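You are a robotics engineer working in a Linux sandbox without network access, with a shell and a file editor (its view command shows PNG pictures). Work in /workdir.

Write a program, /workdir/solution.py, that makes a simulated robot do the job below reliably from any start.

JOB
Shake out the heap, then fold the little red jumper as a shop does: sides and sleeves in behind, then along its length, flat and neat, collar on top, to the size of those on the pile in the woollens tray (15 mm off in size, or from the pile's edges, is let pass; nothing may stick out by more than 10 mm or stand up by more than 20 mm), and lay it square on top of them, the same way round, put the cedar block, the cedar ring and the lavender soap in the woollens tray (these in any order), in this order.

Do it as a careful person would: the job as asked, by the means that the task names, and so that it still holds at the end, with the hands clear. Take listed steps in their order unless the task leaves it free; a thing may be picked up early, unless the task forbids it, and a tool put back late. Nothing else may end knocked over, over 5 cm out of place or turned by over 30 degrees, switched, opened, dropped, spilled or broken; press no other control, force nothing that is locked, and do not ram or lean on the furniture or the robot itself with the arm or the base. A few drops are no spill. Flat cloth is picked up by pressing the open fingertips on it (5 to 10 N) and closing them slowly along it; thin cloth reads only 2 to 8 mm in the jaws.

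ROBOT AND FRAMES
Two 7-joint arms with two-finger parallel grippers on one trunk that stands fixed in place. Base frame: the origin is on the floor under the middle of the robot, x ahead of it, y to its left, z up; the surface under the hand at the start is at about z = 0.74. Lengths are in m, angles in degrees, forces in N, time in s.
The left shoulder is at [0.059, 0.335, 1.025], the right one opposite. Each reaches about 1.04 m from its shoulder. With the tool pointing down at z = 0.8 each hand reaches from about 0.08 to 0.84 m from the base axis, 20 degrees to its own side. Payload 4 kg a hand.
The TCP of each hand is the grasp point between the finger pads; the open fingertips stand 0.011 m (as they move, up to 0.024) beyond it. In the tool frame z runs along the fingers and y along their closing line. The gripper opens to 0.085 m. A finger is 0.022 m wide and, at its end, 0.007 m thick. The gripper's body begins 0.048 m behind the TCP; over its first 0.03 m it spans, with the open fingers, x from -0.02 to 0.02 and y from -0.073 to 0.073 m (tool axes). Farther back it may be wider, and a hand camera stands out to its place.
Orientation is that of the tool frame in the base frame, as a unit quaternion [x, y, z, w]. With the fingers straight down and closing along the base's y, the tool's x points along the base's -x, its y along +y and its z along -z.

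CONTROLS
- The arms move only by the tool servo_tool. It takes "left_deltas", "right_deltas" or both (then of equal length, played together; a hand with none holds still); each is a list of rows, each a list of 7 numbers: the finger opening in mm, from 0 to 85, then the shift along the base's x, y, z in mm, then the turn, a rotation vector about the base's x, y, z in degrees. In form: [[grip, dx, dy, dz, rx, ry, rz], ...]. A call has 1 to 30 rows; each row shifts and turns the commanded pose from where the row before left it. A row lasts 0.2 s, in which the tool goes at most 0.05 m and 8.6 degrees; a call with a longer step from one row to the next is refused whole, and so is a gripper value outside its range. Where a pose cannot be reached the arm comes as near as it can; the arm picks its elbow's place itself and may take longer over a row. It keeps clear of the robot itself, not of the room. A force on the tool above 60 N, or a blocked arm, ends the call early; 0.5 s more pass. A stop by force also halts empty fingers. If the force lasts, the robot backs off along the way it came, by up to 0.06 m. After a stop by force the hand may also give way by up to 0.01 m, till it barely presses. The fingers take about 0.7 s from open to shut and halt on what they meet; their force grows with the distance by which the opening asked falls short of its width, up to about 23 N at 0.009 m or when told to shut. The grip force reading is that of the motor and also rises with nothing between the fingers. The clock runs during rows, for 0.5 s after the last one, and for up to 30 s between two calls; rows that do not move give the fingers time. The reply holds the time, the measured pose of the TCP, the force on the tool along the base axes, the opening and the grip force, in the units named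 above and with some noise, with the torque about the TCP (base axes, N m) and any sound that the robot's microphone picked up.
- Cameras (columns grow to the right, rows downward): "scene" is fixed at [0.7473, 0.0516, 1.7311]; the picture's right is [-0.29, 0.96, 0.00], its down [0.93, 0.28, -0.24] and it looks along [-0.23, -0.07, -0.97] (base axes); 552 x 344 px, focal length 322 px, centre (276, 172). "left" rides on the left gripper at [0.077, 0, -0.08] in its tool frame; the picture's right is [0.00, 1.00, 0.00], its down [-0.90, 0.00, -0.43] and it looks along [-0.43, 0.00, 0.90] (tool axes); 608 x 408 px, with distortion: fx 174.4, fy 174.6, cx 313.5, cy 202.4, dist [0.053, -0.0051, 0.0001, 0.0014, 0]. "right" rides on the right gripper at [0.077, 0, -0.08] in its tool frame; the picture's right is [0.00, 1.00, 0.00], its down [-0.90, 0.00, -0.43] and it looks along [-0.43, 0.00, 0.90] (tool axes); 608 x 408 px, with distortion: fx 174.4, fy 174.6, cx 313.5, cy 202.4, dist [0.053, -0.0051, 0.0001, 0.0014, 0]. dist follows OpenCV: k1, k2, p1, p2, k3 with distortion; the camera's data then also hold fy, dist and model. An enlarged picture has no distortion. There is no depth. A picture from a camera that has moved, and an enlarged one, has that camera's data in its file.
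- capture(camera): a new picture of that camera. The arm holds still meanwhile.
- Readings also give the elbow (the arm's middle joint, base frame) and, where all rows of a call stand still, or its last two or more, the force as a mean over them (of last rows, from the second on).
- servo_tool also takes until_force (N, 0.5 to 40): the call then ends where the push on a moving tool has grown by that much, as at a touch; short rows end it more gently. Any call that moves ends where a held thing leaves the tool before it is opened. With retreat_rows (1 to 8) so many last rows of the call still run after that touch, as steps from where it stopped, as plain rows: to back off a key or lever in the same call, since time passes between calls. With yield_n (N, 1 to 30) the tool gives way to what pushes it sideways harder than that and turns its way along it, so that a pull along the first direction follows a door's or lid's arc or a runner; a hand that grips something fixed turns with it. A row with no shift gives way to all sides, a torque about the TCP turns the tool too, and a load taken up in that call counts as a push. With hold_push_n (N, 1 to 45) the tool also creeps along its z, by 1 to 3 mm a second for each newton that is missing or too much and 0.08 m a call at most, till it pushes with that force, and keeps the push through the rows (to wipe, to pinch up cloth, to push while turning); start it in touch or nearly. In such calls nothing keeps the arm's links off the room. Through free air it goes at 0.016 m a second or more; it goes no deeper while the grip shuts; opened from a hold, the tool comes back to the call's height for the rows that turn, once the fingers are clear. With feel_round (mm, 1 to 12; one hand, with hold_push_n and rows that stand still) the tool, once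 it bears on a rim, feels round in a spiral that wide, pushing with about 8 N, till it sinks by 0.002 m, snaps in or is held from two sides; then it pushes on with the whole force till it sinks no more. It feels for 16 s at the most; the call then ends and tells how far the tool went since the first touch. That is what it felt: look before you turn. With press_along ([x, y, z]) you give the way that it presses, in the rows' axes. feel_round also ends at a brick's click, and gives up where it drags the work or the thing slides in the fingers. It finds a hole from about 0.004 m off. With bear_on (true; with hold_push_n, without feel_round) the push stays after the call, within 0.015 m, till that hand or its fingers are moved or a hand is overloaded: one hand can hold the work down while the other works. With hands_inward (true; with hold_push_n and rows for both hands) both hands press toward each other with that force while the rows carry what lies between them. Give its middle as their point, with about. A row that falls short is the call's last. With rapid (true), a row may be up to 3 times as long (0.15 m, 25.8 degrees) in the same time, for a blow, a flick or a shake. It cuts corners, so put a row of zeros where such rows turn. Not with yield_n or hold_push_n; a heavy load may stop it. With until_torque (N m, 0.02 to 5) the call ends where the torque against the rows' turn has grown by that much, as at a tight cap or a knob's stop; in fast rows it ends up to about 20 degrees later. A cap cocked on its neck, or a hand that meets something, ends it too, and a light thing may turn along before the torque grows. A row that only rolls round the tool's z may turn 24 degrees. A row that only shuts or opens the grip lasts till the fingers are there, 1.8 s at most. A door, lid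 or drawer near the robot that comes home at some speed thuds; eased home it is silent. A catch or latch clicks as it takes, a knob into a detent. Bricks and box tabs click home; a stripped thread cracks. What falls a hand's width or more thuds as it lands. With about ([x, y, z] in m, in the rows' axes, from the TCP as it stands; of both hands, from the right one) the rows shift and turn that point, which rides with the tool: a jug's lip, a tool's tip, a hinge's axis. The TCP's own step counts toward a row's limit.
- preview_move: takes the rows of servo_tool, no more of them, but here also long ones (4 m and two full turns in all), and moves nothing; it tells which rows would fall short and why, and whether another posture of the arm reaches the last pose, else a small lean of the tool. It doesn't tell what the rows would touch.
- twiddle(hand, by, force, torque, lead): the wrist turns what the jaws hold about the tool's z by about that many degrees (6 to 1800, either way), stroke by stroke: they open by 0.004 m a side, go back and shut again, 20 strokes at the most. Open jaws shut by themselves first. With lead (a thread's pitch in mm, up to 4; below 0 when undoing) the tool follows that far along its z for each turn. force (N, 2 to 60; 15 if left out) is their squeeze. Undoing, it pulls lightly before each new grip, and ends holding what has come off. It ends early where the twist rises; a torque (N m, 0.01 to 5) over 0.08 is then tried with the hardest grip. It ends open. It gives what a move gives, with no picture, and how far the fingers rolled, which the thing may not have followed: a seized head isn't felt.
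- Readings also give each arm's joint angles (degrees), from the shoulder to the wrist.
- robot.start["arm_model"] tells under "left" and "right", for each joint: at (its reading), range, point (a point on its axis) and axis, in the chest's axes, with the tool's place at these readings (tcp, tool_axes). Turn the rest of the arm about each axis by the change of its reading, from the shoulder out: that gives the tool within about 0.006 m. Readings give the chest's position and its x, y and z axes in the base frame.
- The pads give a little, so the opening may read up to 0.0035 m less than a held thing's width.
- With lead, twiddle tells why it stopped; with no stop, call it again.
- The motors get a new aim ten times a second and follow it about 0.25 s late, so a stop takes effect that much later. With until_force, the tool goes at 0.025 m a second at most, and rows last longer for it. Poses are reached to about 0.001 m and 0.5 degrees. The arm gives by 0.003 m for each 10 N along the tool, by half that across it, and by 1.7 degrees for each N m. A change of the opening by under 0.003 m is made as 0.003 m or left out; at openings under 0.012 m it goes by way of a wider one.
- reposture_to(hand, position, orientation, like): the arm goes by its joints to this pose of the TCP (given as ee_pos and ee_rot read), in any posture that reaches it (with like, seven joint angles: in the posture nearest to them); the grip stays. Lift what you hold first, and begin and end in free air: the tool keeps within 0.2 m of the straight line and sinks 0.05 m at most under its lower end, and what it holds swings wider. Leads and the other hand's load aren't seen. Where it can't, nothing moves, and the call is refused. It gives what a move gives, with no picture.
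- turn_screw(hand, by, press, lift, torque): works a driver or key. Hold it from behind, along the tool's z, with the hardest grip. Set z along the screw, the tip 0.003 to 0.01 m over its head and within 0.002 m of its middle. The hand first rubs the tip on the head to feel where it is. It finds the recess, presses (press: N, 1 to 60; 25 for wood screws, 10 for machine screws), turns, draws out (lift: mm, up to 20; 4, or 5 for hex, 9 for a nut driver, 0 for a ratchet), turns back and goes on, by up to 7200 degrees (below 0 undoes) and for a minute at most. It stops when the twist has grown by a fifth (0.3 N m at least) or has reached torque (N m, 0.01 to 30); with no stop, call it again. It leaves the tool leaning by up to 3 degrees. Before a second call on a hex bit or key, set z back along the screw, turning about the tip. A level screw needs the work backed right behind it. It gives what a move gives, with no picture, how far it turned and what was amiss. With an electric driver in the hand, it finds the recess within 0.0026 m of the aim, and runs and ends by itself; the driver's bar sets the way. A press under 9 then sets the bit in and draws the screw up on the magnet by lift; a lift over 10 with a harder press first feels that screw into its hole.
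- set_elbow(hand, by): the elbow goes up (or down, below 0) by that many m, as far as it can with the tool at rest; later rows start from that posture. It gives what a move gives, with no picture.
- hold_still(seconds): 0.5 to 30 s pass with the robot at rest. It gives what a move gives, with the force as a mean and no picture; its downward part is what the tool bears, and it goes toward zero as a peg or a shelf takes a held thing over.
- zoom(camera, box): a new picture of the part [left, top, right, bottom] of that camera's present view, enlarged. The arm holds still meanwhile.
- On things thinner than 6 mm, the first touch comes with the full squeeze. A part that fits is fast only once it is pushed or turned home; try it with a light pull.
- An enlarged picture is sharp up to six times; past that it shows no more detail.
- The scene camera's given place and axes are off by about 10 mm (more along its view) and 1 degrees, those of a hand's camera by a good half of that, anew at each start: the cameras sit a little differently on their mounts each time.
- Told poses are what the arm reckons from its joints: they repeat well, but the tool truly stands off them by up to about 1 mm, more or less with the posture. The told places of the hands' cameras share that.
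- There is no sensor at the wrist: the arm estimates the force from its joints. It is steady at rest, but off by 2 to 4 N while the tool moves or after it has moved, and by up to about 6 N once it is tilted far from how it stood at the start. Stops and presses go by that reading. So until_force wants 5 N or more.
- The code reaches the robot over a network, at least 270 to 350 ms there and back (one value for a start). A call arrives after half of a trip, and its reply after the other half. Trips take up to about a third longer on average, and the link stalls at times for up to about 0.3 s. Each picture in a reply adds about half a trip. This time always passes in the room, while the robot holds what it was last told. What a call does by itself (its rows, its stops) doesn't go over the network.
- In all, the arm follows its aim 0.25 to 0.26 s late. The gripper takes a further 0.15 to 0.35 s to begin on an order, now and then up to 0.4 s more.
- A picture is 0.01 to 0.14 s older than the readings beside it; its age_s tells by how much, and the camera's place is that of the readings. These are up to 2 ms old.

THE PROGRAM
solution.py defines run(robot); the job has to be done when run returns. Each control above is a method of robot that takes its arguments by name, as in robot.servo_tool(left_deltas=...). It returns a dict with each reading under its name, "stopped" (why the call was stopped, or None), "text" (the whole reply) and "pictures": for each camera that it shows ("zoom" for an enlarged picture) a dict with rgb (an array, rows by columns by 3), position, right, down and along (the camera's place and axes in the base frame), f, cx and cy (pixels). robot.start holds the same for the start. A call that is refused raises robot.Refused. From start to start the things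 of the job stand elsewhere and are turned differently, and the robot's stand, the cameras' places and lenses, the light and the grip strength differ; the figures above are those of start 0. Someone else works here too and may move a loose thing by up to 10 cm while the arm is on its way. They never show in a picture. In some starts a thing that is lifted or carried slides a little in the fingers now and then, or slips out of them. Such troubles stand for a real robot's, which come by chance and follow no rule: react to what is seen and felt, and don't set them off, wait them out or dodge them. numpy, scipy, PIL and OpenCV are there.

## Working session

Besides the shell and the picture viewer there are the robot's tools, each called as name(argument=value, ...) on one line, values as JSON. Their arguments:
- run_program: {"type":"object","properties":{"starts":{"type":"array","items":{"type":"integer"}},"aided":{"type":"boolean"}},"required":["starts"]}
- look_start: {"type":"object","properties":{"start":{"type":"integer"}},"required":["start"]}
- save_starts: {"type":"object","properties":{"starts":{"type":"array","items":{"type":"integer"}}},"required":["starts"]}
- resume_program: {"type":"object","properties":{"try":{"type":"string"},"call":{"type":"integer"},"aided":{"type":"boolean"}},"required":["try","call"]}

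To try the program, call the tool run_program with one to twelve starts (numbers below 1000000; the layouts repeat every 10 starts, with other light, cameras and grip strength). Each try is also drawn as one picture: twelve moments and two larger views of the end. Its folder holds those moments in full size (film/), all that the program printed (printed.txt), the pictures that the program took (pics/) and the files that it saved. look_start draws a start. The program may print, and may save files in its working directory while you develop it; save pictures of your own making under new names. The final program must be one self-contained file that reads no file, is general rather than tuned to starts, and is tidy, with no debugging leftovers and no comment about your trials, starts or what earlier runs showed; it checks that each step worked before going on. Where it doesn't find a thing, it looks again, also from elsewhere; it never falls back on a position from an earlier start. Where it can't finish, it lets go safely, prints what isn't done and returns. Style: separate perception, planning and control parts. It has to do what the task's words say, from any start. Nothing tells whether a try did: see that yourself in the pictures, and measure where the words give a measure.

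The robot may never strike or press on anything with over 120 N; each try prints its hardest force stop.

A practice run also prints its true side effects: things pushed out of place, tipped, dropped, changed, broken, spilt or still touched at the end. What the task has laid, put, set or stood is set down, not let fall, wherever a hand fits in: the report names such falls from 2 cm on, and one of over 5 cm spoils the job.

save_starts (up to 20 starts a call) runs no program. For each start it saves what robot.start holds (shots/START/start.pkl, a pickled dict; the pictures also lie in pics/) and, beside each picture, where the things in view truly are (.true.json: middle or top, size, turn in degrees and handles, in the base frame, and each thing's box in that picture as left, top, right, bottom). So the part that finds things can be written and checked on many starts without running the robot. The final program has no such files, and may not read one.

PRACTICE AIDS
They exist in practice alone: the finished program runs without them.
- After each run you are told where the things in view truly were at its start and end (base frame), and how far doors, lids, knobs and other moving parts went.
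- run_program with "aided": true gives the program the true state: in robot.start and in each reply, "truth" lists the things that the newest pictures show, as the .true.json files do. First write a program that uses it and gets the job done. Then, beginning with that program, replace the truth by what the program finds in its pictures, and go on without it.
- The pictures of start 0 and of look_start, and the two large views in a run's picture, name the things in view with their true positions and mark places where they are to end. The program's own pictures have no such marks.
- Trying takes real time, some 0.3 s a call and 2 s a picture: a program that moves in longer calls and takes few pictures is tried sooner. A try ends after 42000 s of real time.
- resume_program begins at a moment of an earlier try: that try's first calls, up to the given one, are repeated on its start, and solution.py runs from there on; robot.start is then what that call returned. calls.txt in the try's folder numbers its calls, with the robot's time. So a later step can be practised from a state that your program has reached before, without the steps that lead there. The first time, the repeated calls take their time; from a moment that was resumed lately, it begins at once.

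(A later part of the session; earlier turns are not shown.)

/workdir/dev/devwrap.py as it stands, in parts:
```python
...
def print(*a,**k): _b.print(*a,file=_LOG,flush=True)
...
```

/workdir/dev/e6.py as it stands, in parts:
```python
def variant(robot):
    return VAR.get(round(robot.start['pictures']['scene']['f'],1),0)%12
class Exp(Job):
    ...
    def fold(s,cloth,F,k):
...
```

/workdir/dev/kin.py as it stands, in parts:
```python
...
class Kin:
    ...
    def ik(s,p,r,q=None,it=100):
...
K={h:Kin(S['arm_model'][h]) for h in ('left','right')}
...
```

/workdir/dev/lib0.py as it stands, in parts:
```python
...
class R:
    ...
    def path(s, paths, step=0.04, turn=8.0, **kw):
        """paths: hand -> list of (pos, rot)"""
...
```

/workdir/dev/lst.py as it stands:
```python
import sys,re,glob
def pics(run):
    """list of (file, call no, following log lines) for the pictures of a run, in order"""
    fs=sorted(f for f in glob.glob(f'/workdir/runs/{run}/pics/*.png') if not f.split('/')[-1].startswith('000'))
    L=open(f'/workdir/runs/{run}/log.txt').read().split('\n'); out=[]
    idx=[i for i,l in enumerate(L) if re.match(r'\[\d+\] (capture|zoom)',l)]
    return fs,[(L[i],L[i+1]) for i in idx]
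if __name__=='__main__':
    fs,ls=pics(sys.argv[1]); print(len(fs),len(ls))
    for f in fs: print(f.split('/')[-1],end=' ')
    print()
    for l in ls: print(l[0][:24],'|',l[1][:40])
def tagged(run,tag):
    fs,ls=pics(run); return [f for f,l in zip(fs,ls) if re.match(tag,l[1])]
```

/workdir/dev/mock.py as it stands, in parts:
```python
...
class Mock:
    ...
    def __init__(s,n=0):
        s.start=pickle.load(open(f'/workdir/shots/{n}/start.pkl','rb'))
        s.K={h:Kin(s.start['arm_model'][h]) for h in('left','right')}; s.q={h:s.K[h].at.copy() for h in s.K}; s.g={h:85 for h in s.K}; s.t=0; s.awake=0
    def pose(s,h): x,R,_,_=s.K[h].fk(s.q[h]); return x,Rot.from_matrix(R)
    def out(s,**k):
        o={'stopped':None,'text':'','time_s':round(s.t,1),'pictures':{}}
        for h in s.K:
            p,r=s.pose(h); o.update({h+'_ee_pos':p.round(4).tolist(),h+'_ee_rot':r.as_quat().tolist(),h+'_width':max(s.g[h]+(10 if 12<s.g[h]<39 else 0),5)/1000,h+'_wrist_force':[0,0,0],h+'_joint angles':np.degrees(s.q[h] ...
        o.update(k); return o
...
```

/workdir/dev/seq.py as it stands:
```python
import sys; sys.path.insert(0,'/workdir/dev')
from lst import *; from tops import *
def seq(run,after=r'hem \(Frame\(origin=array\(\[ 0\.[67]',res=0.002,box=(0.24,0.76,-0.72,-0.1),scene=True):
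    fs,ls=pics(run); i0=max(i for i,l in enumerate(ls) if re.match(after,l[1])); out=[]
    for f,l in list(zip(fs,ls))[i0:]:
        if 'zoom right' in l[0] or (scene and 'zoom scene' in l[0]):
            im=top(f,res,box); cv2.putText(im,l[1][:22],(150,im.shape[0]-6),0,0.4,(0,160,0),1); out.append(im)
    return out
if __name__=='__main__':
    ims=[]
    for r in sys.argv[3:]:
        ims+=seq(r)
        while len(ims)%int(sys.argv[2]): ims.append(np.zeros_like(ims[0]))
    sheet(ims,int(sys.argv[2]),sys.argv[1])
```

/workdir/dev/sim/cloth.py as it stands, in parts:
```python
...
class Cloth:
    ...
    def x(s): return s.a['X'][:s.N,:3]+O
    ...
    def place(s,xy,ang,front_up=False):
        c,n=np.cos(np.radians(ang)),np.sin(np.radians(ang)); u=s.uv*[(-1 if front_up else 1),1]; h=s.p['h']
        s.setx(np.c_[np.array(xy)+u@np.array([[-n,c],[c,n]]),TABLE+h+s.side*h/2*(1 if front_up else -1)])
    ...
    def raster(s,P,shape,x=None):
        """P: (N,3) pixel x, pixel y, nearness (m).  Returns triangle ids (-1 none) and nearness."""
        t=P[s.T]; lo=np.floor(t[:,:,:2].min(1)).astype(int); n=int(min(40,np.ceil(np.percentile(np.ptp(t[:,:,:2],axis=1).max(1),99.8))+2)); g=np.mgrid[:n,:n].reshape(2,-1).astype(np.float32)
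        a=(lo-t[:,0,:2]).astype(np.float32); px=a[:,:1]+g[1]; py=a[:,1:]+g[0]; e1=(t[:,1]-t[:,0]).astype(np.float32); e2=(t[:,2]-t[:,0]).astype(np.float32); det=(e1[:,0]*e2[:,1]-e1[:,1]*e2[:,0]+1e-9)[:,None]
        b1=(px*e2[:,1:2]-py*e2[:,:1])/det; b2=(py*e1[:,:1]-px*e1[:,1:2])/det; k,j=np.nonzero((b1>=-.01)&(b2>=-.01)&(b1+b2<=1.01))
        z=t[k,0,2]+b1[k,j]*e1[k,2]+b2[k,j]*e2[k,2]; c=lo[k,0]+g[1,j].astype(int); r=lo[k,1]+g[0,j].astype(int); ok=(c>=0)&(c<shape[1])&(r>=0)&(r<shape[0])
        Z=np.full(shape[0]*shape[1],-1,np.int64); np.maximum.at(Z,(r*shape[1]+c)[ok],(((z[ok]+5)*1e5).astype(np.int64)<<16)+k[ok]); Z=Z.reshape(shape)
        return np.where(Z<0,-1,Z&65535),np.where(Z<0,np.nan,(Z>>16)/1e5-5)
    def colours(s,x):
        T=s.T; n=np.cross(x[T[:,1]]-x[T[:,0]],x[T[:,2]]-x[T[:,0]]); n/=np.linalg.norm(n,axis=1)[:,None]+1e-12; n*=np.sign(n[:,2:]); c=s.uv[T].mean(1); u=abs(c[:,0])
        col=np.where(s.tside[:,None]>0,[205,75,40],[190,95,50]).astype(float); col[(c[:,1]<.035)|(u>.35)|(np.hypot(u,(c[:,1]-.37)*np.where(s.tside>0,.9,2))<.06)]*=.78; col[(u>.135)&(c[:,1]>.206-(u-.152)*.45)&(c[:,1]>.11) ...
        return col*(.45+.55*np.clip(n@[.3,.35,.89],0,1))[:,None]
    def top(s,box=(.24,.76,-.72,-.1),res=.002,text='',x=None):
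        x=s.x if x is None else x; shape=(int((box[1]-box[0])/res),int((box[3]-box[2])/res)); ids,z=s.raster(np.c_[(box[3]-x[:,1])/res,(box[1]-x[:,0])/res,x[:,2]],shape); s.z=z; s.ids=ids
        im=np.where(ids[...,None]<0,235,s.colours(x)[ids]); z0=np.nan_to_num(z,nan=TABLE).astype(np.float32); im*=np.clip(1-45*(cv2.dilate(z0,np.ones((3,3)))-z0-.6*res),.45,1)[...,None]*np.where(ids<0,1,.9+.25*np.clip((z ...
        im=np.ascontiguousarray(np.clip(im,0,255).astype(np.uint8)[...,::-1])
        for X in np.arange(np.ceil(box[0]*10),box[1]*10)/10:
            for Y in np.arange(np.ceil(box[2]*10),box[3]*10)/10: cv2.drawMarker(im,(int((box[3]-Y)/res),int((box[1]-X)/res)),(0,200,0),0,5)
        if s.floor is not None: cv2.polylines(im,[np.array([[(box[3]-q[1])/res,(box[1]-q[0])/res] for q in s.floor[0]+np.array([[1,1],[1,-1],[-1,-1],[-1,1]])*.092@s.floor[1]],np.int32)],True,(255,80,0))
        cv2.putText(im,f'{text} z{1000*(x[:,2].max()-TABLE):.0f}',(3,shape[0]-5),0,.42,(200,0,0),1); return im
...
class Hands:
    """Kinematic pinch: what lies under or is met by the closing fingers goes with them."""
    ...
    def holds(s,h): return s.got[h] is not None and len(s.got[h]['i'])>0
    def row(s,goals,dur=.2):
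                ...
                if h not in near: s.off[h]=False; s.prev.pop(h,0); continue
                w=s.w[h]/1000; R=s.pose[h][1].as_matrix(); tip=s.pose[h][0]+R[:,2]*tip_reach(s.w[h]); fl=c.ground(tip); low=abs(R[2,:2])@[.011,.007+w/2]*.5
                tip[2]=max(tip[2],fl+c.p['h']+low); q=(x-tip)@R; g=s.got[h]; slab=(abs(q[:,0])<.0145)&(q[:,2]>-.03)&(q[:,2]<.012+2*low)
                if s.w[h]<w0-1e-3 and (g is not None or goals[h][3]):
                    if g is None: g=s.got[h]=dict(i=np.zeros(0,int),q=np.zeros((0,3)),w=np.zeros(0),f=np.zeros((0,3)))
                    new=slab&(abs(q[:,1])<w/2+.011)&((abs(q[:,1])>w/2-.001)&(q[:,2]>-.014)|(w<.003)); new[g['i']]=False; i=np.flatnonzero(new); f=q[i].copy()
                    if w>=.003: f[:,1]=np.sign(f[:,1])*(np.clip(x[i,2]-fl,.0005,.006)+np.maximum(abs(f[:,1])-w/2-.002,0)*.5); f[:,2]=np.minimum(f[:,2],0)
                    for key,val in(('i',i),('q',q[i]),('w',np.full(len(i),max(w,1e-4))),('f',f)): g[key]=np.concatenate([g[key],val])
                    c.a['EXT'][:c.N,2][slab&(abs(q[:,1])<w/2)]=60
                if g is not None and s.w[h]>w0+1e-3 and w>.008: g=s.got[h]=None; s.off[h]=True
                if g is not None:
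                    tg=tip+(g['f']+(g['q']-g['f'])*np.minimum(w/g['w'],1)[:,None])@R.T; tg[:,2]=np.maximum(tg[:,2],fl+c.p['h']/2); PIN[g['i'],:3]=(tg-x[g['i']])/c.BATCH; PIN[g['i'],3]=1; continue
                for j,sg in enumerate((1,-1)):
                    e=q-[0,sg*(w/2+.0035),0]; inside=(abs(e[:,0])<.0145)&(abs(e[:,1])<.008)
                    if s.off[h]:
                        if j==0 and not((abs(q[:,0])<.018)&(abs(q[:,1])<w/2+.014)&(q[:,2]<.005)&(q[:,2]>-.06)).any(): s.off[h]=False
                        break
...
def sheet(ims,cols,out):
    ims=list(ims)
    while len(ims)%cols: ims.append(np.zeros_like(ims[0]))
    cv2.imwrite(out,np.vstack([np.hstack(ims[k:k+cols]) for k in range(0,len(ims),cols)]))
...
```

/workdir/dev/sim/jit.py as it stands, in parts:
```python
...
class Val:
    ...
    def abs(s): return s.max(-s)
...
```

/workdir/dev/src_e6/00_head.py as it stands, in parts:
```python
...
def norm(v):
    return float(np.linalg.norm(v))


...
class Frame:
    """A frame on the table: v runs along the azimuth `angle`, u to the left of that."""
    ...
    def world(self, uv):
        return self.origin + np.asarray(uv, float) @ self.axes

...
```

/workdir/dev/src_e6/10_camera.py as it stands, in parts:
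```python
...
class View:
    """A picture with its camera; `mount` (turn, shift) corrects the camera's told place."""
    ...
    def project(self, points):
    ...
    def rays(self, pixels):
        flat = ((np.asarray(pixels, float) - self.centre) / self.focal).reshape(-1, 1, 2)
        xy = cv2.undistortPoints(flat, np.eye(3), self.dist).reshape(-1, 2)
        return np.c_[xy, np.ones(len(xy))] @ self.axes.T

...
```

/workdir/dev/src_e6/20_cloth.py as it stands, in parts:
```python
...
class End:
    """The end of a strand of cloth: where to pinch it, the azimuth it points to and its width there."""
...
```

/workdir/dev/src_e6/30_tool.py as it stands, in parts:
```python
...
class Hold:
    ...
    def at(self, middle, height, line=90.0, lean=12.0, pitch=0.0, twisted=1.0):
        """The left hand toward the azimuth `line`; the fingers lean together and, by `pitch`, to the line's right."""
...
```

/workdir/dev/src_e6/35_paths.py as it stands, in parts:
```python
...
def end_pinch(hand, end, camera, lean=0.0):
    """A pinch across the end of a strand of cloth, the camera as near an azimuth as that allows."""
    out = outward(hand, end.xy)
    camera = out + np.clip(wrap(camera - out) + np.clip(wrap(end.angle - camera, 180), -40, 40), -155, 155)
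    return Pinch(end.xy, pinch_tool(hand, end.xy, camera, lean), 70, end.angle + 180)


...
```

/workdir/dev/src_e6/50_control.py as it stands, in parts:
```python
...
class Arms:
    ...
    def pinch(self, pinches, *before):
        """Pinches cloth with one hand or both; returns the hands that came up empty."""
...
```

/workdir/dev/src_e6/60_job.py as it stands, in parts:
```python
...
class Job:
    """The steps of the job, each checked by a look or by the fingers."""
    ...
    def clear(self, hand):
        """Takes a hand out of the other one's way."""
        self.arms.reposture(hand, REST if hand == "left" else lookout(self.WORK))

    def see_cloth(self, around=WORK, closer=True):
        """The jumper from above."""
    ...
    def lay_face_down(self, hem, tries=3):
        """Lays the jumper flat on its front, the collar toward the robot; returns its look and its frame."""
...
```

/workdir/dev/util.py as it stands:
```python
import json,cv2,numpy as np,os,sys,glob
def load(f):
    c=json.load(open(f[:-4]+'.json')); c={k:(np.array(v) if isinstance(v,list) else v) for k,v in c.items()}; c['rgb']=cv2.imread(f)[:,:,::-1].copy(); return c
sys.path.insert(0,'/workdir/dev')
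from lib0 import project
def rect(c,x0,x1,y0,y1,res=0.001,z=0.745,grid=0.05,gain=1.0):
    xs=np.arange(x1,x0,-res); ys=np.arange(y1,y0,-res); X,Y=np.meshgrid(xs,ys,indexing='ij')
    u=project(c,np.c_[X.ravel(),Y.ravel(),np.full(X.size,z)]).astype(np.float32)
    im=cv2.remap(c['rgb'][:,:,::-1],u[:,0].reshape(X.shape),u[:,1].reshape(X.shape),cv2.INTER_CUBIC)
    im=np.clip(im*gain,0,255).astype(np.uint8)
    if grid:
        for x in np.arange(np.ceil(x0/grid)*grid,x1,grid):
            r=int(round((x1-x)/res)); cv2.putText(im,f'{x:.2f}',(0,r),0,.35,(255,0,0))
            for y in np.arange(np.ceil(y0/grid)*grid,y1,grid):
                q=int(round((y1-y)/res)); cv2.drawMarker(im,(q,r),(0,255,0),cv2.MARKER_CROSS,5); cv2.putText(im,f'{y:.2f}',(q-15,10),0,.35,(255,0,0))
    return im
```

View /tmp/a.png

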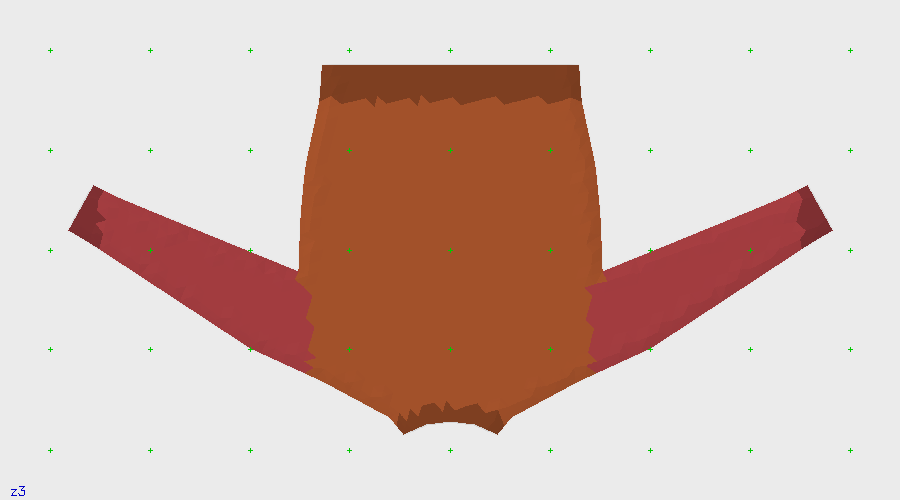

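```bash
cd /workdir/dev; export OMP_NUM_THREADS=1; python seq.py /tmp/b.png 6 011_start2 011_start6 2>&1 | tail -3; python - <<'E'
import cv2; im=cv2.imread('/tmp/b.png'); print(im.shape)
E
grep -n "variant\|cuff \|flip\|strip\|body" ../runs/011_start2/log.txt | cut -c1-200 | head -30
```

```text
(1300, 1860, 3)
1:variant 2
77:body Frame(origin=array([ 0.706, -0.399]), angle=np.float64(-180.09625894344285)) 0.030999999999999972 [np.float32(0.010988024), np.float32(0.084375136)] [0.18890734104638435, 0.17645614100707802]
90:body Frame(origin=array([ 0.698, -0.398]), angle=np.float64(-178.12142886463488)) 0.046999999999999986 [np.float32(0.012352918), np.float32(0.0015468848)] [0.1734921385901383, 0.17328084633063912]
91:fold variant False False 0.19 0.16 0.225
92:cuff 1 End(xy=array([ 0.325, -0.542]), angle=173.93520750851368, width=np.float64(0.053157037742633445)) 0.1734921385901383 False
100:cuff -1 End(xy=array([ 0.315, -0.242]), angle=164.27766347799516, width=np.float64(0.05130618826187193)) 0.17305508156401103 False
114:flip -1 0.035 0.113 0.088
121:cuff End(xy=array([ 0.555, -0.775]), angle=-80.30220386384497, width=np.float64(0.024199891434178354)) 0.2261728077797241
132:flip 1 0.035 0.108 0.088
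139:strip Frame(origin=array([ 0.699, -0.388]), angle=np.float64(-176.26830699564883))
142:flip 1 0.05500000000000001 0.109 0.08399999999999999
149:strip Frame(origin=array([ 0.699, -0.385]), angle=np.float64(-174.73051923426652))
```

View /tmp/b.png

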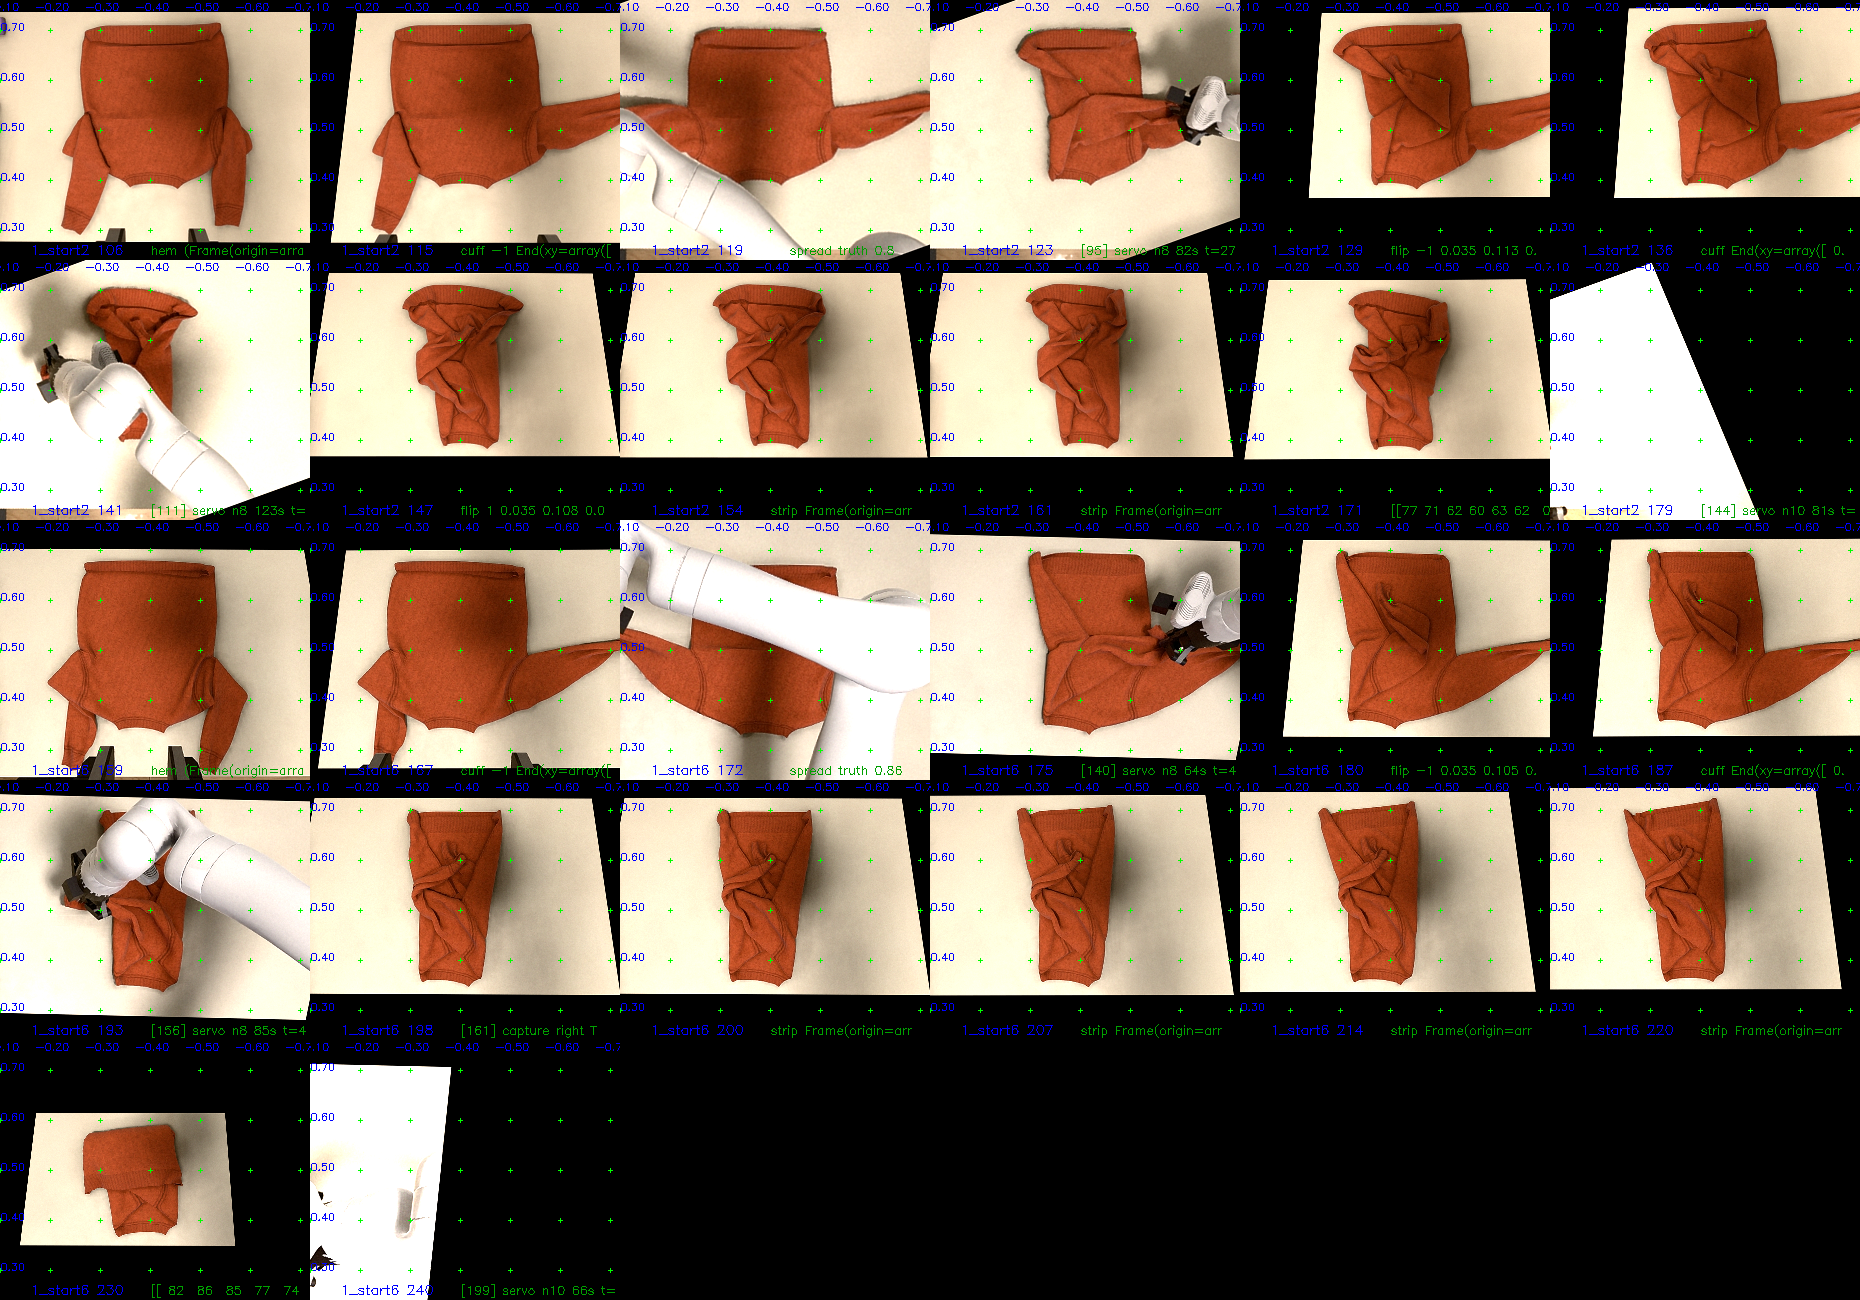

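```bash
cd /workdir/dev; cat kin.py; cat t1.py; cat src/17_tray.py; python - <<'E'
import json,glob
f=sorted(glob.glob('/workdir/runs/011_start6/pics/*zoom*.json'))[3]; print(f, open(f).read()[:600])
import cv2; print(cv2.imread(f.replace('.json','.png')).shape)
E
```

```text
import numpy as np, pickle
from scipy.spatial.transform import Rotation as Rot
class Kin:
    def __init__(s,m,chest=(0,0,1.0248)):
        s.at=np.radians(m['at']); s.rng=np.radians(m['range']); s.p=np.array(m['point'])+chest; s.a=np.array(m['axis']); s.a/=np.linalg.norm(s.a,axis=1)[:,None]
        s.tcp=np.array(m['tcp'])+chest; s.R=np.array(m['tool_axes']).T
    def fk(s,q):
        R=np.eye(3); t=np.zeros(3); P=[];A=[]
        Rs=Rot.from_rotvec(s.a*(q-s.at)[:,None]).as_matrix()
        for i in range(7):
            P.append(R@s.p[i]+t); A.append(R@s.a[i])
            t=t+R@(s.p[i]-Rs[i]@s.p[i]); R=R@Rs[i]
        return R@s.tcp+t,R@s.R,np.array(P),np.array(A)
    def ik(s,p,r,q=None,it=100):
        q=s.at.copy() if q is None else q.copy(); Rm=r.as_matrix()
        for _ in range(it):
            x,R,P,A=s.fk(q); e=np.r_[p-x,0.3*Rot.from_matrix(Rm@R.T).as_rotvec()]
            if np.linalg.norm(e)<3e-4: break
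            J=np.vstack([np.cross(A,x-P).T,0.3*A.T])
            dq=J.T@np.linalg.solve(J@J.T+1e-3*np.eye(6),e); dq*=min(1,0.3/np.abs(dq).max())
            q=np.clip(q+dq,s.rng[:,0],s.rng[:,1])
        return q,np.linalg.norm(e)
S=pickle.load(open('/workdir/shots/0/start.pkl','rb'))
K={h:Kin(S['arm_model'][h]) for h in ('left','right')}
if __name__=='__main__':
    from lib0 import tool
    k=K['left']; print(np.linalg.norm(np.diff(k.p,axis=0),axis=1), np.linalg.norm(k.p[5]-k.p[3]),np.linalg.norm(k.p[3]-k.p[1]))
    sh=k.p[1]
    print('min tilt for left at z=.745');
    ys=np.arange(-0.1,-0.66,-0.05); print('     ',' '.join(f'{y:5.2f}' for y in ys))
    for x in np.arange(0.3,0.8,0.05):
        row=[]
        for y in ys:
            az=np.degrees(np.arctan2(y-sh[1],x-sh[0])); ok=-1
            for t in range(0,85,5):
                w=np.array([x,y,0.745])-tool(0,t,az).apply([0,0,0.3095])
                if np.linalg.norm(w-sh)<0.725: ok=t;break
            row.append(ok)
        print(f'{x:.2f} ',' '.join(f'{v:5d}' for v in row))
import sys,glob,pickle,json,importlib.util,time
sys.path.insert(0,'/workdir/dev')
import numpy as np,cv2
from util import load
exec(''.join(open(f).read() for f in sorted(glob.glob('/workdir/dev/src/*.py'))))
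np.set_printoptions(precision=1, suppress=True, linewidth=200)
def truth(s):
    T=json.load(open(glob.glob(f'/workdir/shots/{s}/pics/*scene.true.json')[0])); T=T['things'] if isinstance(T,dict) else T
    out={}
    for f in glob.glob(f'/workdir/shots/{s}/pics/*.true.json'):
        T=json.load(open(f)); T=T['things'] if isinstance(T,dict) else T
        for t in T:
            if 'folded' not in t['name'] or t['centre'][2]>0.77: out[t['name']]=t
    return out


@dataclass
class Box:
    """A rectangle on the table; its size is given along u and along v of its frame."""
    frame: Frame
    size: np.ndarray

    def corners(self, margin=0.0):
        return self.frame.world(np.array([[1, 1], [1, -1], [-1, -1], [-1, 1]]) * (self.size / 2 + margin))


def fit_box(plan, mask, near=0.0):
    """The rectangle that the mask's sides follow, its v axis within 45 degrees of `near`."""
    outline = max(cv2.findContours(mask.astype(np.uint8), cv2.RETR_EXTERNAL, cv2.CHAIN_APPROX_NONE)[0], key=len)
    points = plan.world(outline[:, 0])
    angle = near + wrap(-cv2.minAreaRect(outline)[2] - near + plan.frame.angle, 90)
    uv = Frame(np.zeros(2), angle).local(points)

    def gaps(x):
        return (np.abs(Frame(x[:2], x[2]).local(points)) - x[3:] / 2).max(1) / 0.001

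    fit = least_squares(gaps, [*plan.points(mask).mean(0), angle, *np.ptp(uv, axis=0)],
                        loss="soft_l1", x_scale=[0.01, 0.01, 5, 0.01, 0.01]).x
    return Box(Frame(fit[:2], fit[2]), fit[3:] + plan.step)


TRAY_RIM, TRAY_FLOOR, TRAY_WALL = 0.022, 0.005, 0.006
PILE_TOP, PILE_EDGE = 0.056, 0.04


def wood_mask(plan):
    red, blue = tints(plan)
    return plan.seen & (red > 0.1) & (red < 0.5) & (blue < -0.25)


def find_tray(view):
    """The tray's rim, or None."""
    plan = Plan(view, BASE, (-0.2, 0.245), (0.245, 0.66), TRAY_RIM)
    wood = largest(opened(closed(wood_mask(plan), 3), 1))
    if wood.sum() * plan.step ** 2 < 0.012:
        return None
    hull = cv2.convexHull(np.argwhere(wood)[:, ::-1].astype(np.int32))
    tray = fit_box(plan, cv2.fillConvexPoly(np.zeros(wood.shape, np.uint8), hull, 1) > 0)
    return tray if np.all((tray.size > 0.24) & (tray.size < 0.32)) else None


def find_pile(view, tray):
    """The top jumper of the pile, or None."""
    plan = Plan(view, tray.frame, (-0.2, 0.2), (-0.2, 0.2), PILE_EDGE)
    rim = view.on_plane(view.project([above(xy, TRAY_RIM) for xy in tray.corners(-0.003)]), PILE_EDGE)
    cells = np.round((plan.frame.local(rim) - plan.corner) / plan.step).astype(np.int32)
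    inside = cv2.fillConvexPoly(np.zeros(plan.seen.shape, np.uint8), cells, 1) > 0
    red, _ = tints(plan)
    green = plan.rgb[..., 1]
    middle = np.linalg.norm(plan.uv, axis=-1) < 0.04
    knit = inside & (red < 0.6 * np.median(red[middle]) + 0.4 * np.percentile(red[inside], 75))
    knit &= green > 0.45 * np.median(green[middle])
    knit = largest(opened(ndimage.binary_fill_holes(closed(opened(knit, 2), 4)), 8))
    if not knit.any():
        return None
    pile = fit_box(plan, knit)
    return pile if np.all((pile.size > 0.15) & (pile.size < 0.22)) else None
/workdir/runs/011_start6/pics/107_zoom.json {"position": [0.4793, -0.4995, 1.2243], "right": [-0.0036, -1.0, 0.0031], "down": [-0.9719, 0.0042, 0.2354], "along": [-0.2354, -0.0022, -0.9719], "f": 361.0, "cx": 298.3, "cy": 272.1, "age_s": 0.015}
(410, 608, 3)
```

```bash
cd /workdir/dev/sim; cat > robot.py <<'E'
"""A robot with the real one's interface round the offline cloth."""
import sys,glob,pickle,time,numpy as np,cv2
sys.path.insert(0,'/workdir/dev'); sys.path.insert(0,'/workdir/dev/sim')
from scipy.spatial.transform import Rotation as Rot
import cloth as CL
from kin import Kin
class Sim:
    class Refused(Exception): pass
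    def __init__(s,n=0,ik=False,**par):
        s.start=pickle.load(open(f'/workdir/shots/{n}/start.pkl','rb')); s.ik=ik; s.c=CL.Cloth(**par); s.t=0; s.film=[]; s.rec=0; s.box=(.2,.8,-.8,.0); s.res=.002; s.rows=0; s.side=False
        s.K={h:Kin(s.start['arm_model'][h]) for h in('left','right')}; s.q={h:s.K[h].at.copy() for h in s.K}; s.reset()
    def reset(s):
        s.H=CL.Hands(s.c,{h:(np.array(s.start[h+'_ee_pos']),Rot.from_quat(s.start[h+'_ee_rot'])) for h in s.K}); s.g={h:85. for h in s.K}
    def wait(s,n):
        for _ in range(n): s.step({})
    def step(s,goals,dur=.2):
        for h in s.K: goals.setdefault(h,(*s.H.pose[h],s.g[h],s.g[h]==0))
        s.H.row(goals,dur); s.t+=dur; s.rows+=1
        if s.rec and s.rows%s.rec==0 and s.H.calm<=16: s.snap()
    def snap(s,text=''):
        c=s.c; im=c.top(s.box,s.res,text); b=s.box
        for h in s.K:
            p,r=s.H.pose[h]; t=p+r.apply([0,0,.022])
            for g in(1,-1):
                a=t+r.apply([-.011,g*s.H.w[h]/2000,0]); e=t+r.apply([.011,g*s.H.w[h]/2000,0])
                if t[2]<1.0 or s.H.holds(h): cv2.line(im,*[(int((b[3]-q[1])/s.res),int((b[1]-q[0])/s.res)) for q in(a,e)],(255,0,0) if h=='left' else (0,0,0),2)
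        s.film.append(im); return im
    def out(s,**k):
        o={'stopped':None,'text':'','time_s':round(s.t,1),'pictures':{}}
        for h in s.K:
            p,r=s.H.pose[h]; o.update({h+'_ee_pos':np.round(p,4).tolist(),h+'_ee_rot':r.as_quat().tolist(),h+'_width':max(s.H.w[h],4*s.H.holds(h))/1000,h+'_wrist_force':[0,0,0],h+'_joint angles':np.degrees(s.q[h]).round().tolist()})
        o.update(k); return o
    def reposture_to(s,hand,position,orientation,like=None):
        p,r=np.array(position),Rot.from_quat(orientation)
        if s.ik:
            q=L=np.radians(like)
            for _ in range(8): q,e=s.K[hand].ik(p,r,q+0.3*(L-q))
            s.q[hand]=q; assert e<2e-3,e
        s.H.pose[hand]=(p,r); s.H.prev={}; s.wait(5); return s.out()
    def hold_still(s,seconds): s.wait(round(seconds/.2)); return s.out()
    def servo_tool(s,rapid=False,**kw):
        rows={h:kw[h+'_deltas'] for h in s.K if kw.get(h+'_deltas')}; n=len(next(iter(rows.values()))); assert n<=30
        for i in range(n):
            goals={}; dur=.2
            for h,R in rows.items():
                w=R[i]; k=3 if rapid else 1; p,r=s.H.pose[h]
                assert np.linalg.norm(w[1:4])<=50*k and np.linalg.norm(w[4:])<=8.6*k and 0<=w[0]<=85,w
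                p=p+np.array(w[1:4])/1000; r=Rot.from_rotvec(w[4:],degrees=True)*r; s.g[h]=w[0]; goals[h]=(p,r,w[0],min(v[0] for v in R[i:])==0)
                if s.ik:
                    s.q[h],e=s.K[h].ik(p,r,s.q[h])
                    if e>3e-3: print('unreach',h,p.round(3),round(e,3),np.degrees(s.q[h]).round())
            if all(np.abs(R[i][1:]).max()<1e-6 for R in rows.values()): dur=max(dur,max(abs(s.g[h]-s.H.w[h]) for h in rows)/125)
            s.step(goals,dur)
        s.wait(3); return s.out()
    def cam(s,c):
        cam=dict(s.start['pictures'][c])
        if c!='scene':
            p,r=s.H.pose[c]; cam.update(position=p+r.apply([.077,0,-.08]),right=r.apply([0,1,0]),down=r.apply([-.903,0,-.4297]),along=r.apply([-.4297,0,.903]))
        return cam
    def draw(s,cam,shape):
        c=s.c; x=c.x; v=s.View(dict(cam,rgb=None)); px=v.project(x); ids,_=c.raster(np.c_[px,-(x-cam['position'])@cam['along']],shape)
        return dict(cam,rgb=np.where(ids[...,None]<0,[190,185,170],.7*c.colours(x)[ids]*[1,.85,.85]).astype(np.uint8))
    def capture(s,camera):
        s.wait(2); cam=s.cam(camera); return s.out(pictures={camera:s.draw(cam,cam['rgb'].shape[:2])})
    def zoom(s,camera,box):
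        s.wait(2); cam=s.cam(camera); v=s.View(cam); l,t,r,b=box; ray=v.rays([[l,(t+b)/2],[r,(t+b)/2],[(l+r)/2,t],[(l+r)/2,b]])@v.axes; xy=ray[:,:2]/ray[:,2:]; lo,hi=xy.min(0),xy.max(0); f=608/(hi-lo).max()
        cam={k:cam[k] for k in('position','right','down','along')}; cam.update(f=f,cx=-lo[0]*f,cy=-lo[1]*f); return s.out(pictures={'zoom':s.draw(cam,tuple(((hi-lo)*f).astype(int)[::-1]))})
    def state(s): return s.c.x.copy()
def load(*extra,src='src'):
    import types; m=types.ModuleType('sol'); sys.modules['sol']=m
    for f in sorted(glob.glob(f'/workdir/dev/{src}/*.py'))+['/workdir/dev/'+e for e in extra]: exec(compile(open(f).read(),f,'exec'),m.__dict__)
    Sim.View=m.View; return m
E
cat > c1.py <<'E'
from robot import *
S=load('e6.py',src='src_e6'); globals().update({k:v for k,v in vars(S).items() if k[0]!='_'})
par=eval('dict(%s)'%(sys.argv[2] if len(sys.argv)>2 else ''))
R=Sim(**par); R.truth={'little red jumper':{'lies_open':0}}; R.box=(.24,.76,-.72,-.1); t=time.time()
job=Exp(R); job.robot=R; job.scene=View(R.start['pictures']['scene']); job.peek=lambda F:R.snap('peek')
sc=job.see_cloth
def see(*a,**k): c=sc(*a,**k); R.snap(); return c
job.see_cloth=see; S.seam_scores=lambda v,f:[0,1]
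R.c.place([.34,-.42],0); R.wait(2); job.clear('left'); job.clear('right')
try:
    cloth,F=job.lay_face_down((Frame(np.array([.34,-.42]),0),.257),1)
    job.tidy=lambda F,n:(job.see_cloth(),F)
    job.fold(cloth,F,int(sys.argv[1]))
except Exception: import traceback; traceback.print_exc()
print(time.time()-t,R.H.awake); CL.sheet(R.film,5,'/tmp/a.png')
E
export OMP_NUM_THREADS=1; python c1.py 6
```

```text
hem (Frame(origin=array([ 0.71775, -0.39925]), angle=-179.65691560047648), 0.2505044909777068)
body Frame(origin=array([ 0.71974395, -0.39818907]), angle=np.float64(-179.49682615636067)) 0.0030000000000000027 [0, 1] [0.21617029302877994, 0.20571033866974828]
fold variant False False 0.15 0.16 0.25
cuff 1 End(xy=array([ 0.30040682, -0.52665208]), angle=166.38187633745636, width=np.float64(0.053143090996577574)) 0.21617029302877994 False
20.86171555519104 29.86399999999993Traceback (most recent call last):
  File "/workdir/dev/sim/c1.py", line 13, in <module>
    job.fold(cloth,F,int(sys.argv[1]))
    ~~~~~~~~^^^^^^^^^^^^^^^^^^^^^^^^^^
  File "/workdir/dev/e6.py", line 37, in fold
    st=s.spread(cloth,F,1,hinge,0.02); s.arms.go(*st,*let_go(st[-1].aims,60))
  File "/workdir/dev/e6.py", line 15, in spread
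    s.take({'right':p})
    ~~~~~~^^^^^^^^^^^^^
  File "/workdir/dev/src_e6/60_job.py", line 73, in take
    raise Setback("the fingers don't get hold of the cloth")
sol.Setback: the fingers don't get hold of the cloth
```

View /tmp/a.png

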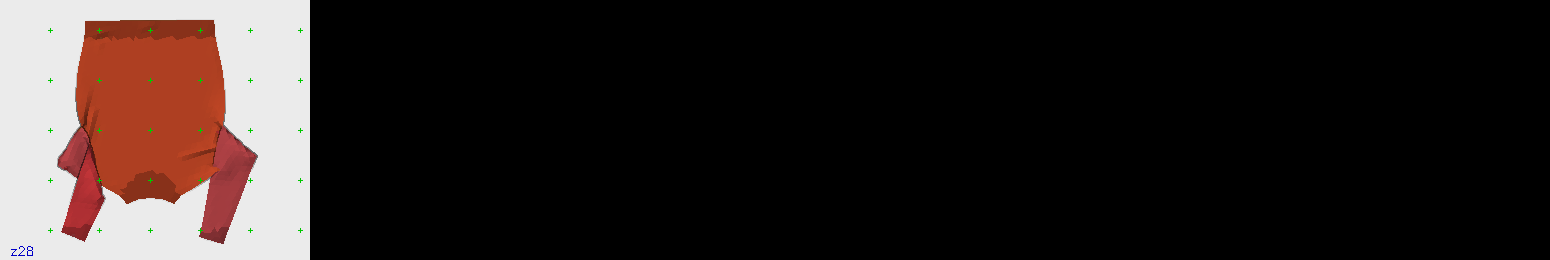

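```bash
cd /workdir/dev/sim; export OMP_NUM_THREADS=1; cat > /tmp/d.py <<'E'
import sys; sys.path.insert(0,'/workdir/dev/sim')
from robot import *
S=load(); globals().update({k:v for k,v in vars(S).items() if k[0]!='_'})
R=Sim(); job=Job(R); job.clear('left'); job.clear('right'); R.wait(2)
F=Frame(np.array([.685,-.4]),180)
p=end_pinch('right',End(F.world([-.355,.15]),70,.05),0)
st=R.step
def step(g,d=.2):
    st(g,d); print(R.H.pose['right'][0].round(3),R.H.w['right'],g['right'][2:],R.H.holds('right'))
R.step=step
print(job.arms.pinch({'right':p}),job.arms.aim['right'])
E
python /tmp/d.py | tail -22
```

```text
[ 0.535 -0.045  0.842] 70.0 (70.0, False) False
[ 0.535 -0.045  0.817] 70.0 (70.0, False) False
[ 0.535 -0.045  0.792] 70.0 (70.0, False) False
[ 0.535 -0.045  0.792] 70.0 (70.0, False) False
[ 0.535 -0.045  0.792] 70.0 (70.0, False) False
[ 0.535 -0.045  0.792] 70.0 (70.0, False) False
[ 0.535 -0.045  0.779] 70.0 (70.0, True) False
[ 0.535 -0.045  0.766] 70.0 (70.0, True) False
[ 0.535 -0.045  0.752] 70.0 (70.0, True) False
[ 0.535 -0.045  0.752] 70.0 (70.0, True) False
[ 0.535 -0.045  0.752] 52.5 (52.5, True) True
[ 0.535 -0.045  0.757] 35.0 (35.0, True) True
[ 0.535 -0.045  0.76 ] 17.5 (17.5, True) True
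[ 0.535 -0.045  0.761] 0.0 (0.0, True) True
[ 0.535 -0.045  0.761] 0.0 (0.0, True) True
[ 0.535 -0.045  0.761] 0.0 (0.0, True) True
[ 0.535 -0.045  0.761] 0.0 (0.0, True) True
[ 0.535 -0.045  0.761] 0.0 (0.0, True) True
[ 0.535 -0.045  0.761] 0.0 (0.0, True) True
[] Aim(pos=array([ 0.535 , -0.045 ,  0.7607]), rot=Rotation.from_matrix(array([[ 7.66044443e-01,  6.42787610e-01,  7.87187789e-17],
                            [ 6.42787610e-01, -7.66044443e-01, -9.38133875e-17],
                            [-6.16297582e-33,  1.22464680e-16, -1.00000000e+00]])), grip=0.0)
```

```bash
cd /workdir/dev/sim; export OMP_NUM_THREADS=1; sed -e "s/    job.tidy=/    np.save('\/tmp\/lay.npy',R.c.x); st=R.step\n    def step(g,d=.2): st(g,d); print(R.H.pose['right'][0].round(3),R.H.w['right'],g['right'][2:],R.H.holds('right'),R.H.got['right'] is None,R.H.calm)\n    R.step=step\n    job.tidy=/" c1.py > d.py; python d.py 6 2>&1 | head -40 | cut -c1-150; rm d.py
```

```text
Traceback (most recent call last):
  File "/workdir/dev/sim/d.py", line 16, in <module>
    job.fold(cloth,F,int(sys.argv[1]))
    ~~~~~~~~^^^^^^^^^^^^^^^^^^^^^^^^^^
  File "/workdir/dev/e6.py", line 37, in fold
    st=s.spread(cloth,F,1,hinge,0.02); s.arms.go(*st,*let_go(st[-1].aims,60))
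  File "/workdir/dev/e6.py", line 15, in spread
    s.take({'right':p})
    ~~~~~~^^^^^^^^^^^^^
  File "/workdir/dev/src_e6/60_job.py", line 73, in take
    raise Setback("the fingers don't get hold of the cloth")
sol.Setback: the fingers don't get hold of the cloth
hem (Frame(origin=array([ 0.71775, -0.39925]), angle=-179.65691560047648), 0.2505044909777068)
body Frame(origin=array([ 0.71974395, -0.39818907]), angle=np.float64(-179.49682615636067)) 0.0030000000000000027 [0, 1] [0.21617029302877994, 0.20571
fold variant False False 0.15 0.16 0.25
cuff 1 End(xy=array([ 0.30040682, -0.52665208]), angle=166.38187633745636, width=np.float64(0.053143090996577574)) 0.21617029302877994 False
[ 0.398 -0.432  1.058] 38.5 (38.5, False) False True 28
[ 0.365 -0.463  0.986] 49.0 (49.0, False) False True 28
[ 0.333 -0.495  0.914] 59.5 (59.5, False) False True 28
[ 0.3   -0.527  0.842] 70.0 (70.0, False) False True 28
[ 0.3   -0.527  0.817] 70.0 (70.0, False) False True 44
[ 0.3   -0.527  0.792] 70.0 (70.0, False) False True 60
[ 0.3   -0.527  0.792] 70.0 (70.0, False) False True 76
[ 0.3   -0.527  0.792] 70.0 (70.0, False) False True 92
[ 0.3   -0.527  0.792] 70.0 (70.0, False) False True 108
[ 0.3   -0.527  0.779] 70.0 (70.0, True) False True 124
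[ 0.3   -0.527  0.766] 70.0 (70.0, True) False True 140
[ 0.3   -0.527  0.752] 70.0 (70.0, True) False True 156
[ 0.3   -0.527  0.752] 70.0 (70.0, True) False True 172
[ 0.3   -0.527  0.752] 52.5 (52.5, True) False False 0
[ 0.3   -0.527  0.757] 35.0 (35.0, True) False False 0
[ 0.3   -0.527  0.76 ] 17.5 (17.5, True) False False 0
[ 0.3   -0.527  0.761] 0.0 (0.0, True) False False 0
[ 0.3   -0.527  0.761] 0.0 (0.0, True) False False 0
[ 0.3   -0.527  0.761] 0.0 (0.0, True) False False 0
[ 0.3   -0.527  0.761] 0.0 (0.0, True) False False 0
[ 0.3   -0.527  0.761] 0.0 (0.0, True) False False 0
[ 0.3   -0.527  0.761] 0.0 (0.0, True) False False 0
[ 0.3   -0.527  0.761] 40.0 (40.0, False) False True 2
[ 0.3   -0.527  0.761] 40.0 (40.0, False) False True 0
```

```bash
cd /workdir/dev/sim; export OMP_NUM_THREADS=1; python - <<'E'
s=open('cloth.py').read()
s=s.replace("c.a['EXT'][:c.N,2][slab&(abs(q[:,1])<w/2)]=60","if (g['q'][:,1]>0).any() and (g['q'][:,1]<0).any(): c.a['EXT'][:c.N,2][slab&(abs(q[:,1])<w/2)&(q[:,2]>-.008)]=40")
open('cloth.py','w').write(s)
E
python c1.py 6 | tail -1; cp /tmp/a.png /tmp/a1.png;  python c1.py 2 | tail -1; python -c "
import cv2,numpy as np; cv2.imwrite('/tmp/a.png',np.vstack([cv2.imread('/tmp/a1.png'),cv2.imread('/tmp/a.png')]))"
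```

```text
61.49287271499634 88.0480000000007
56.86899924278259 79.84800000000058
```

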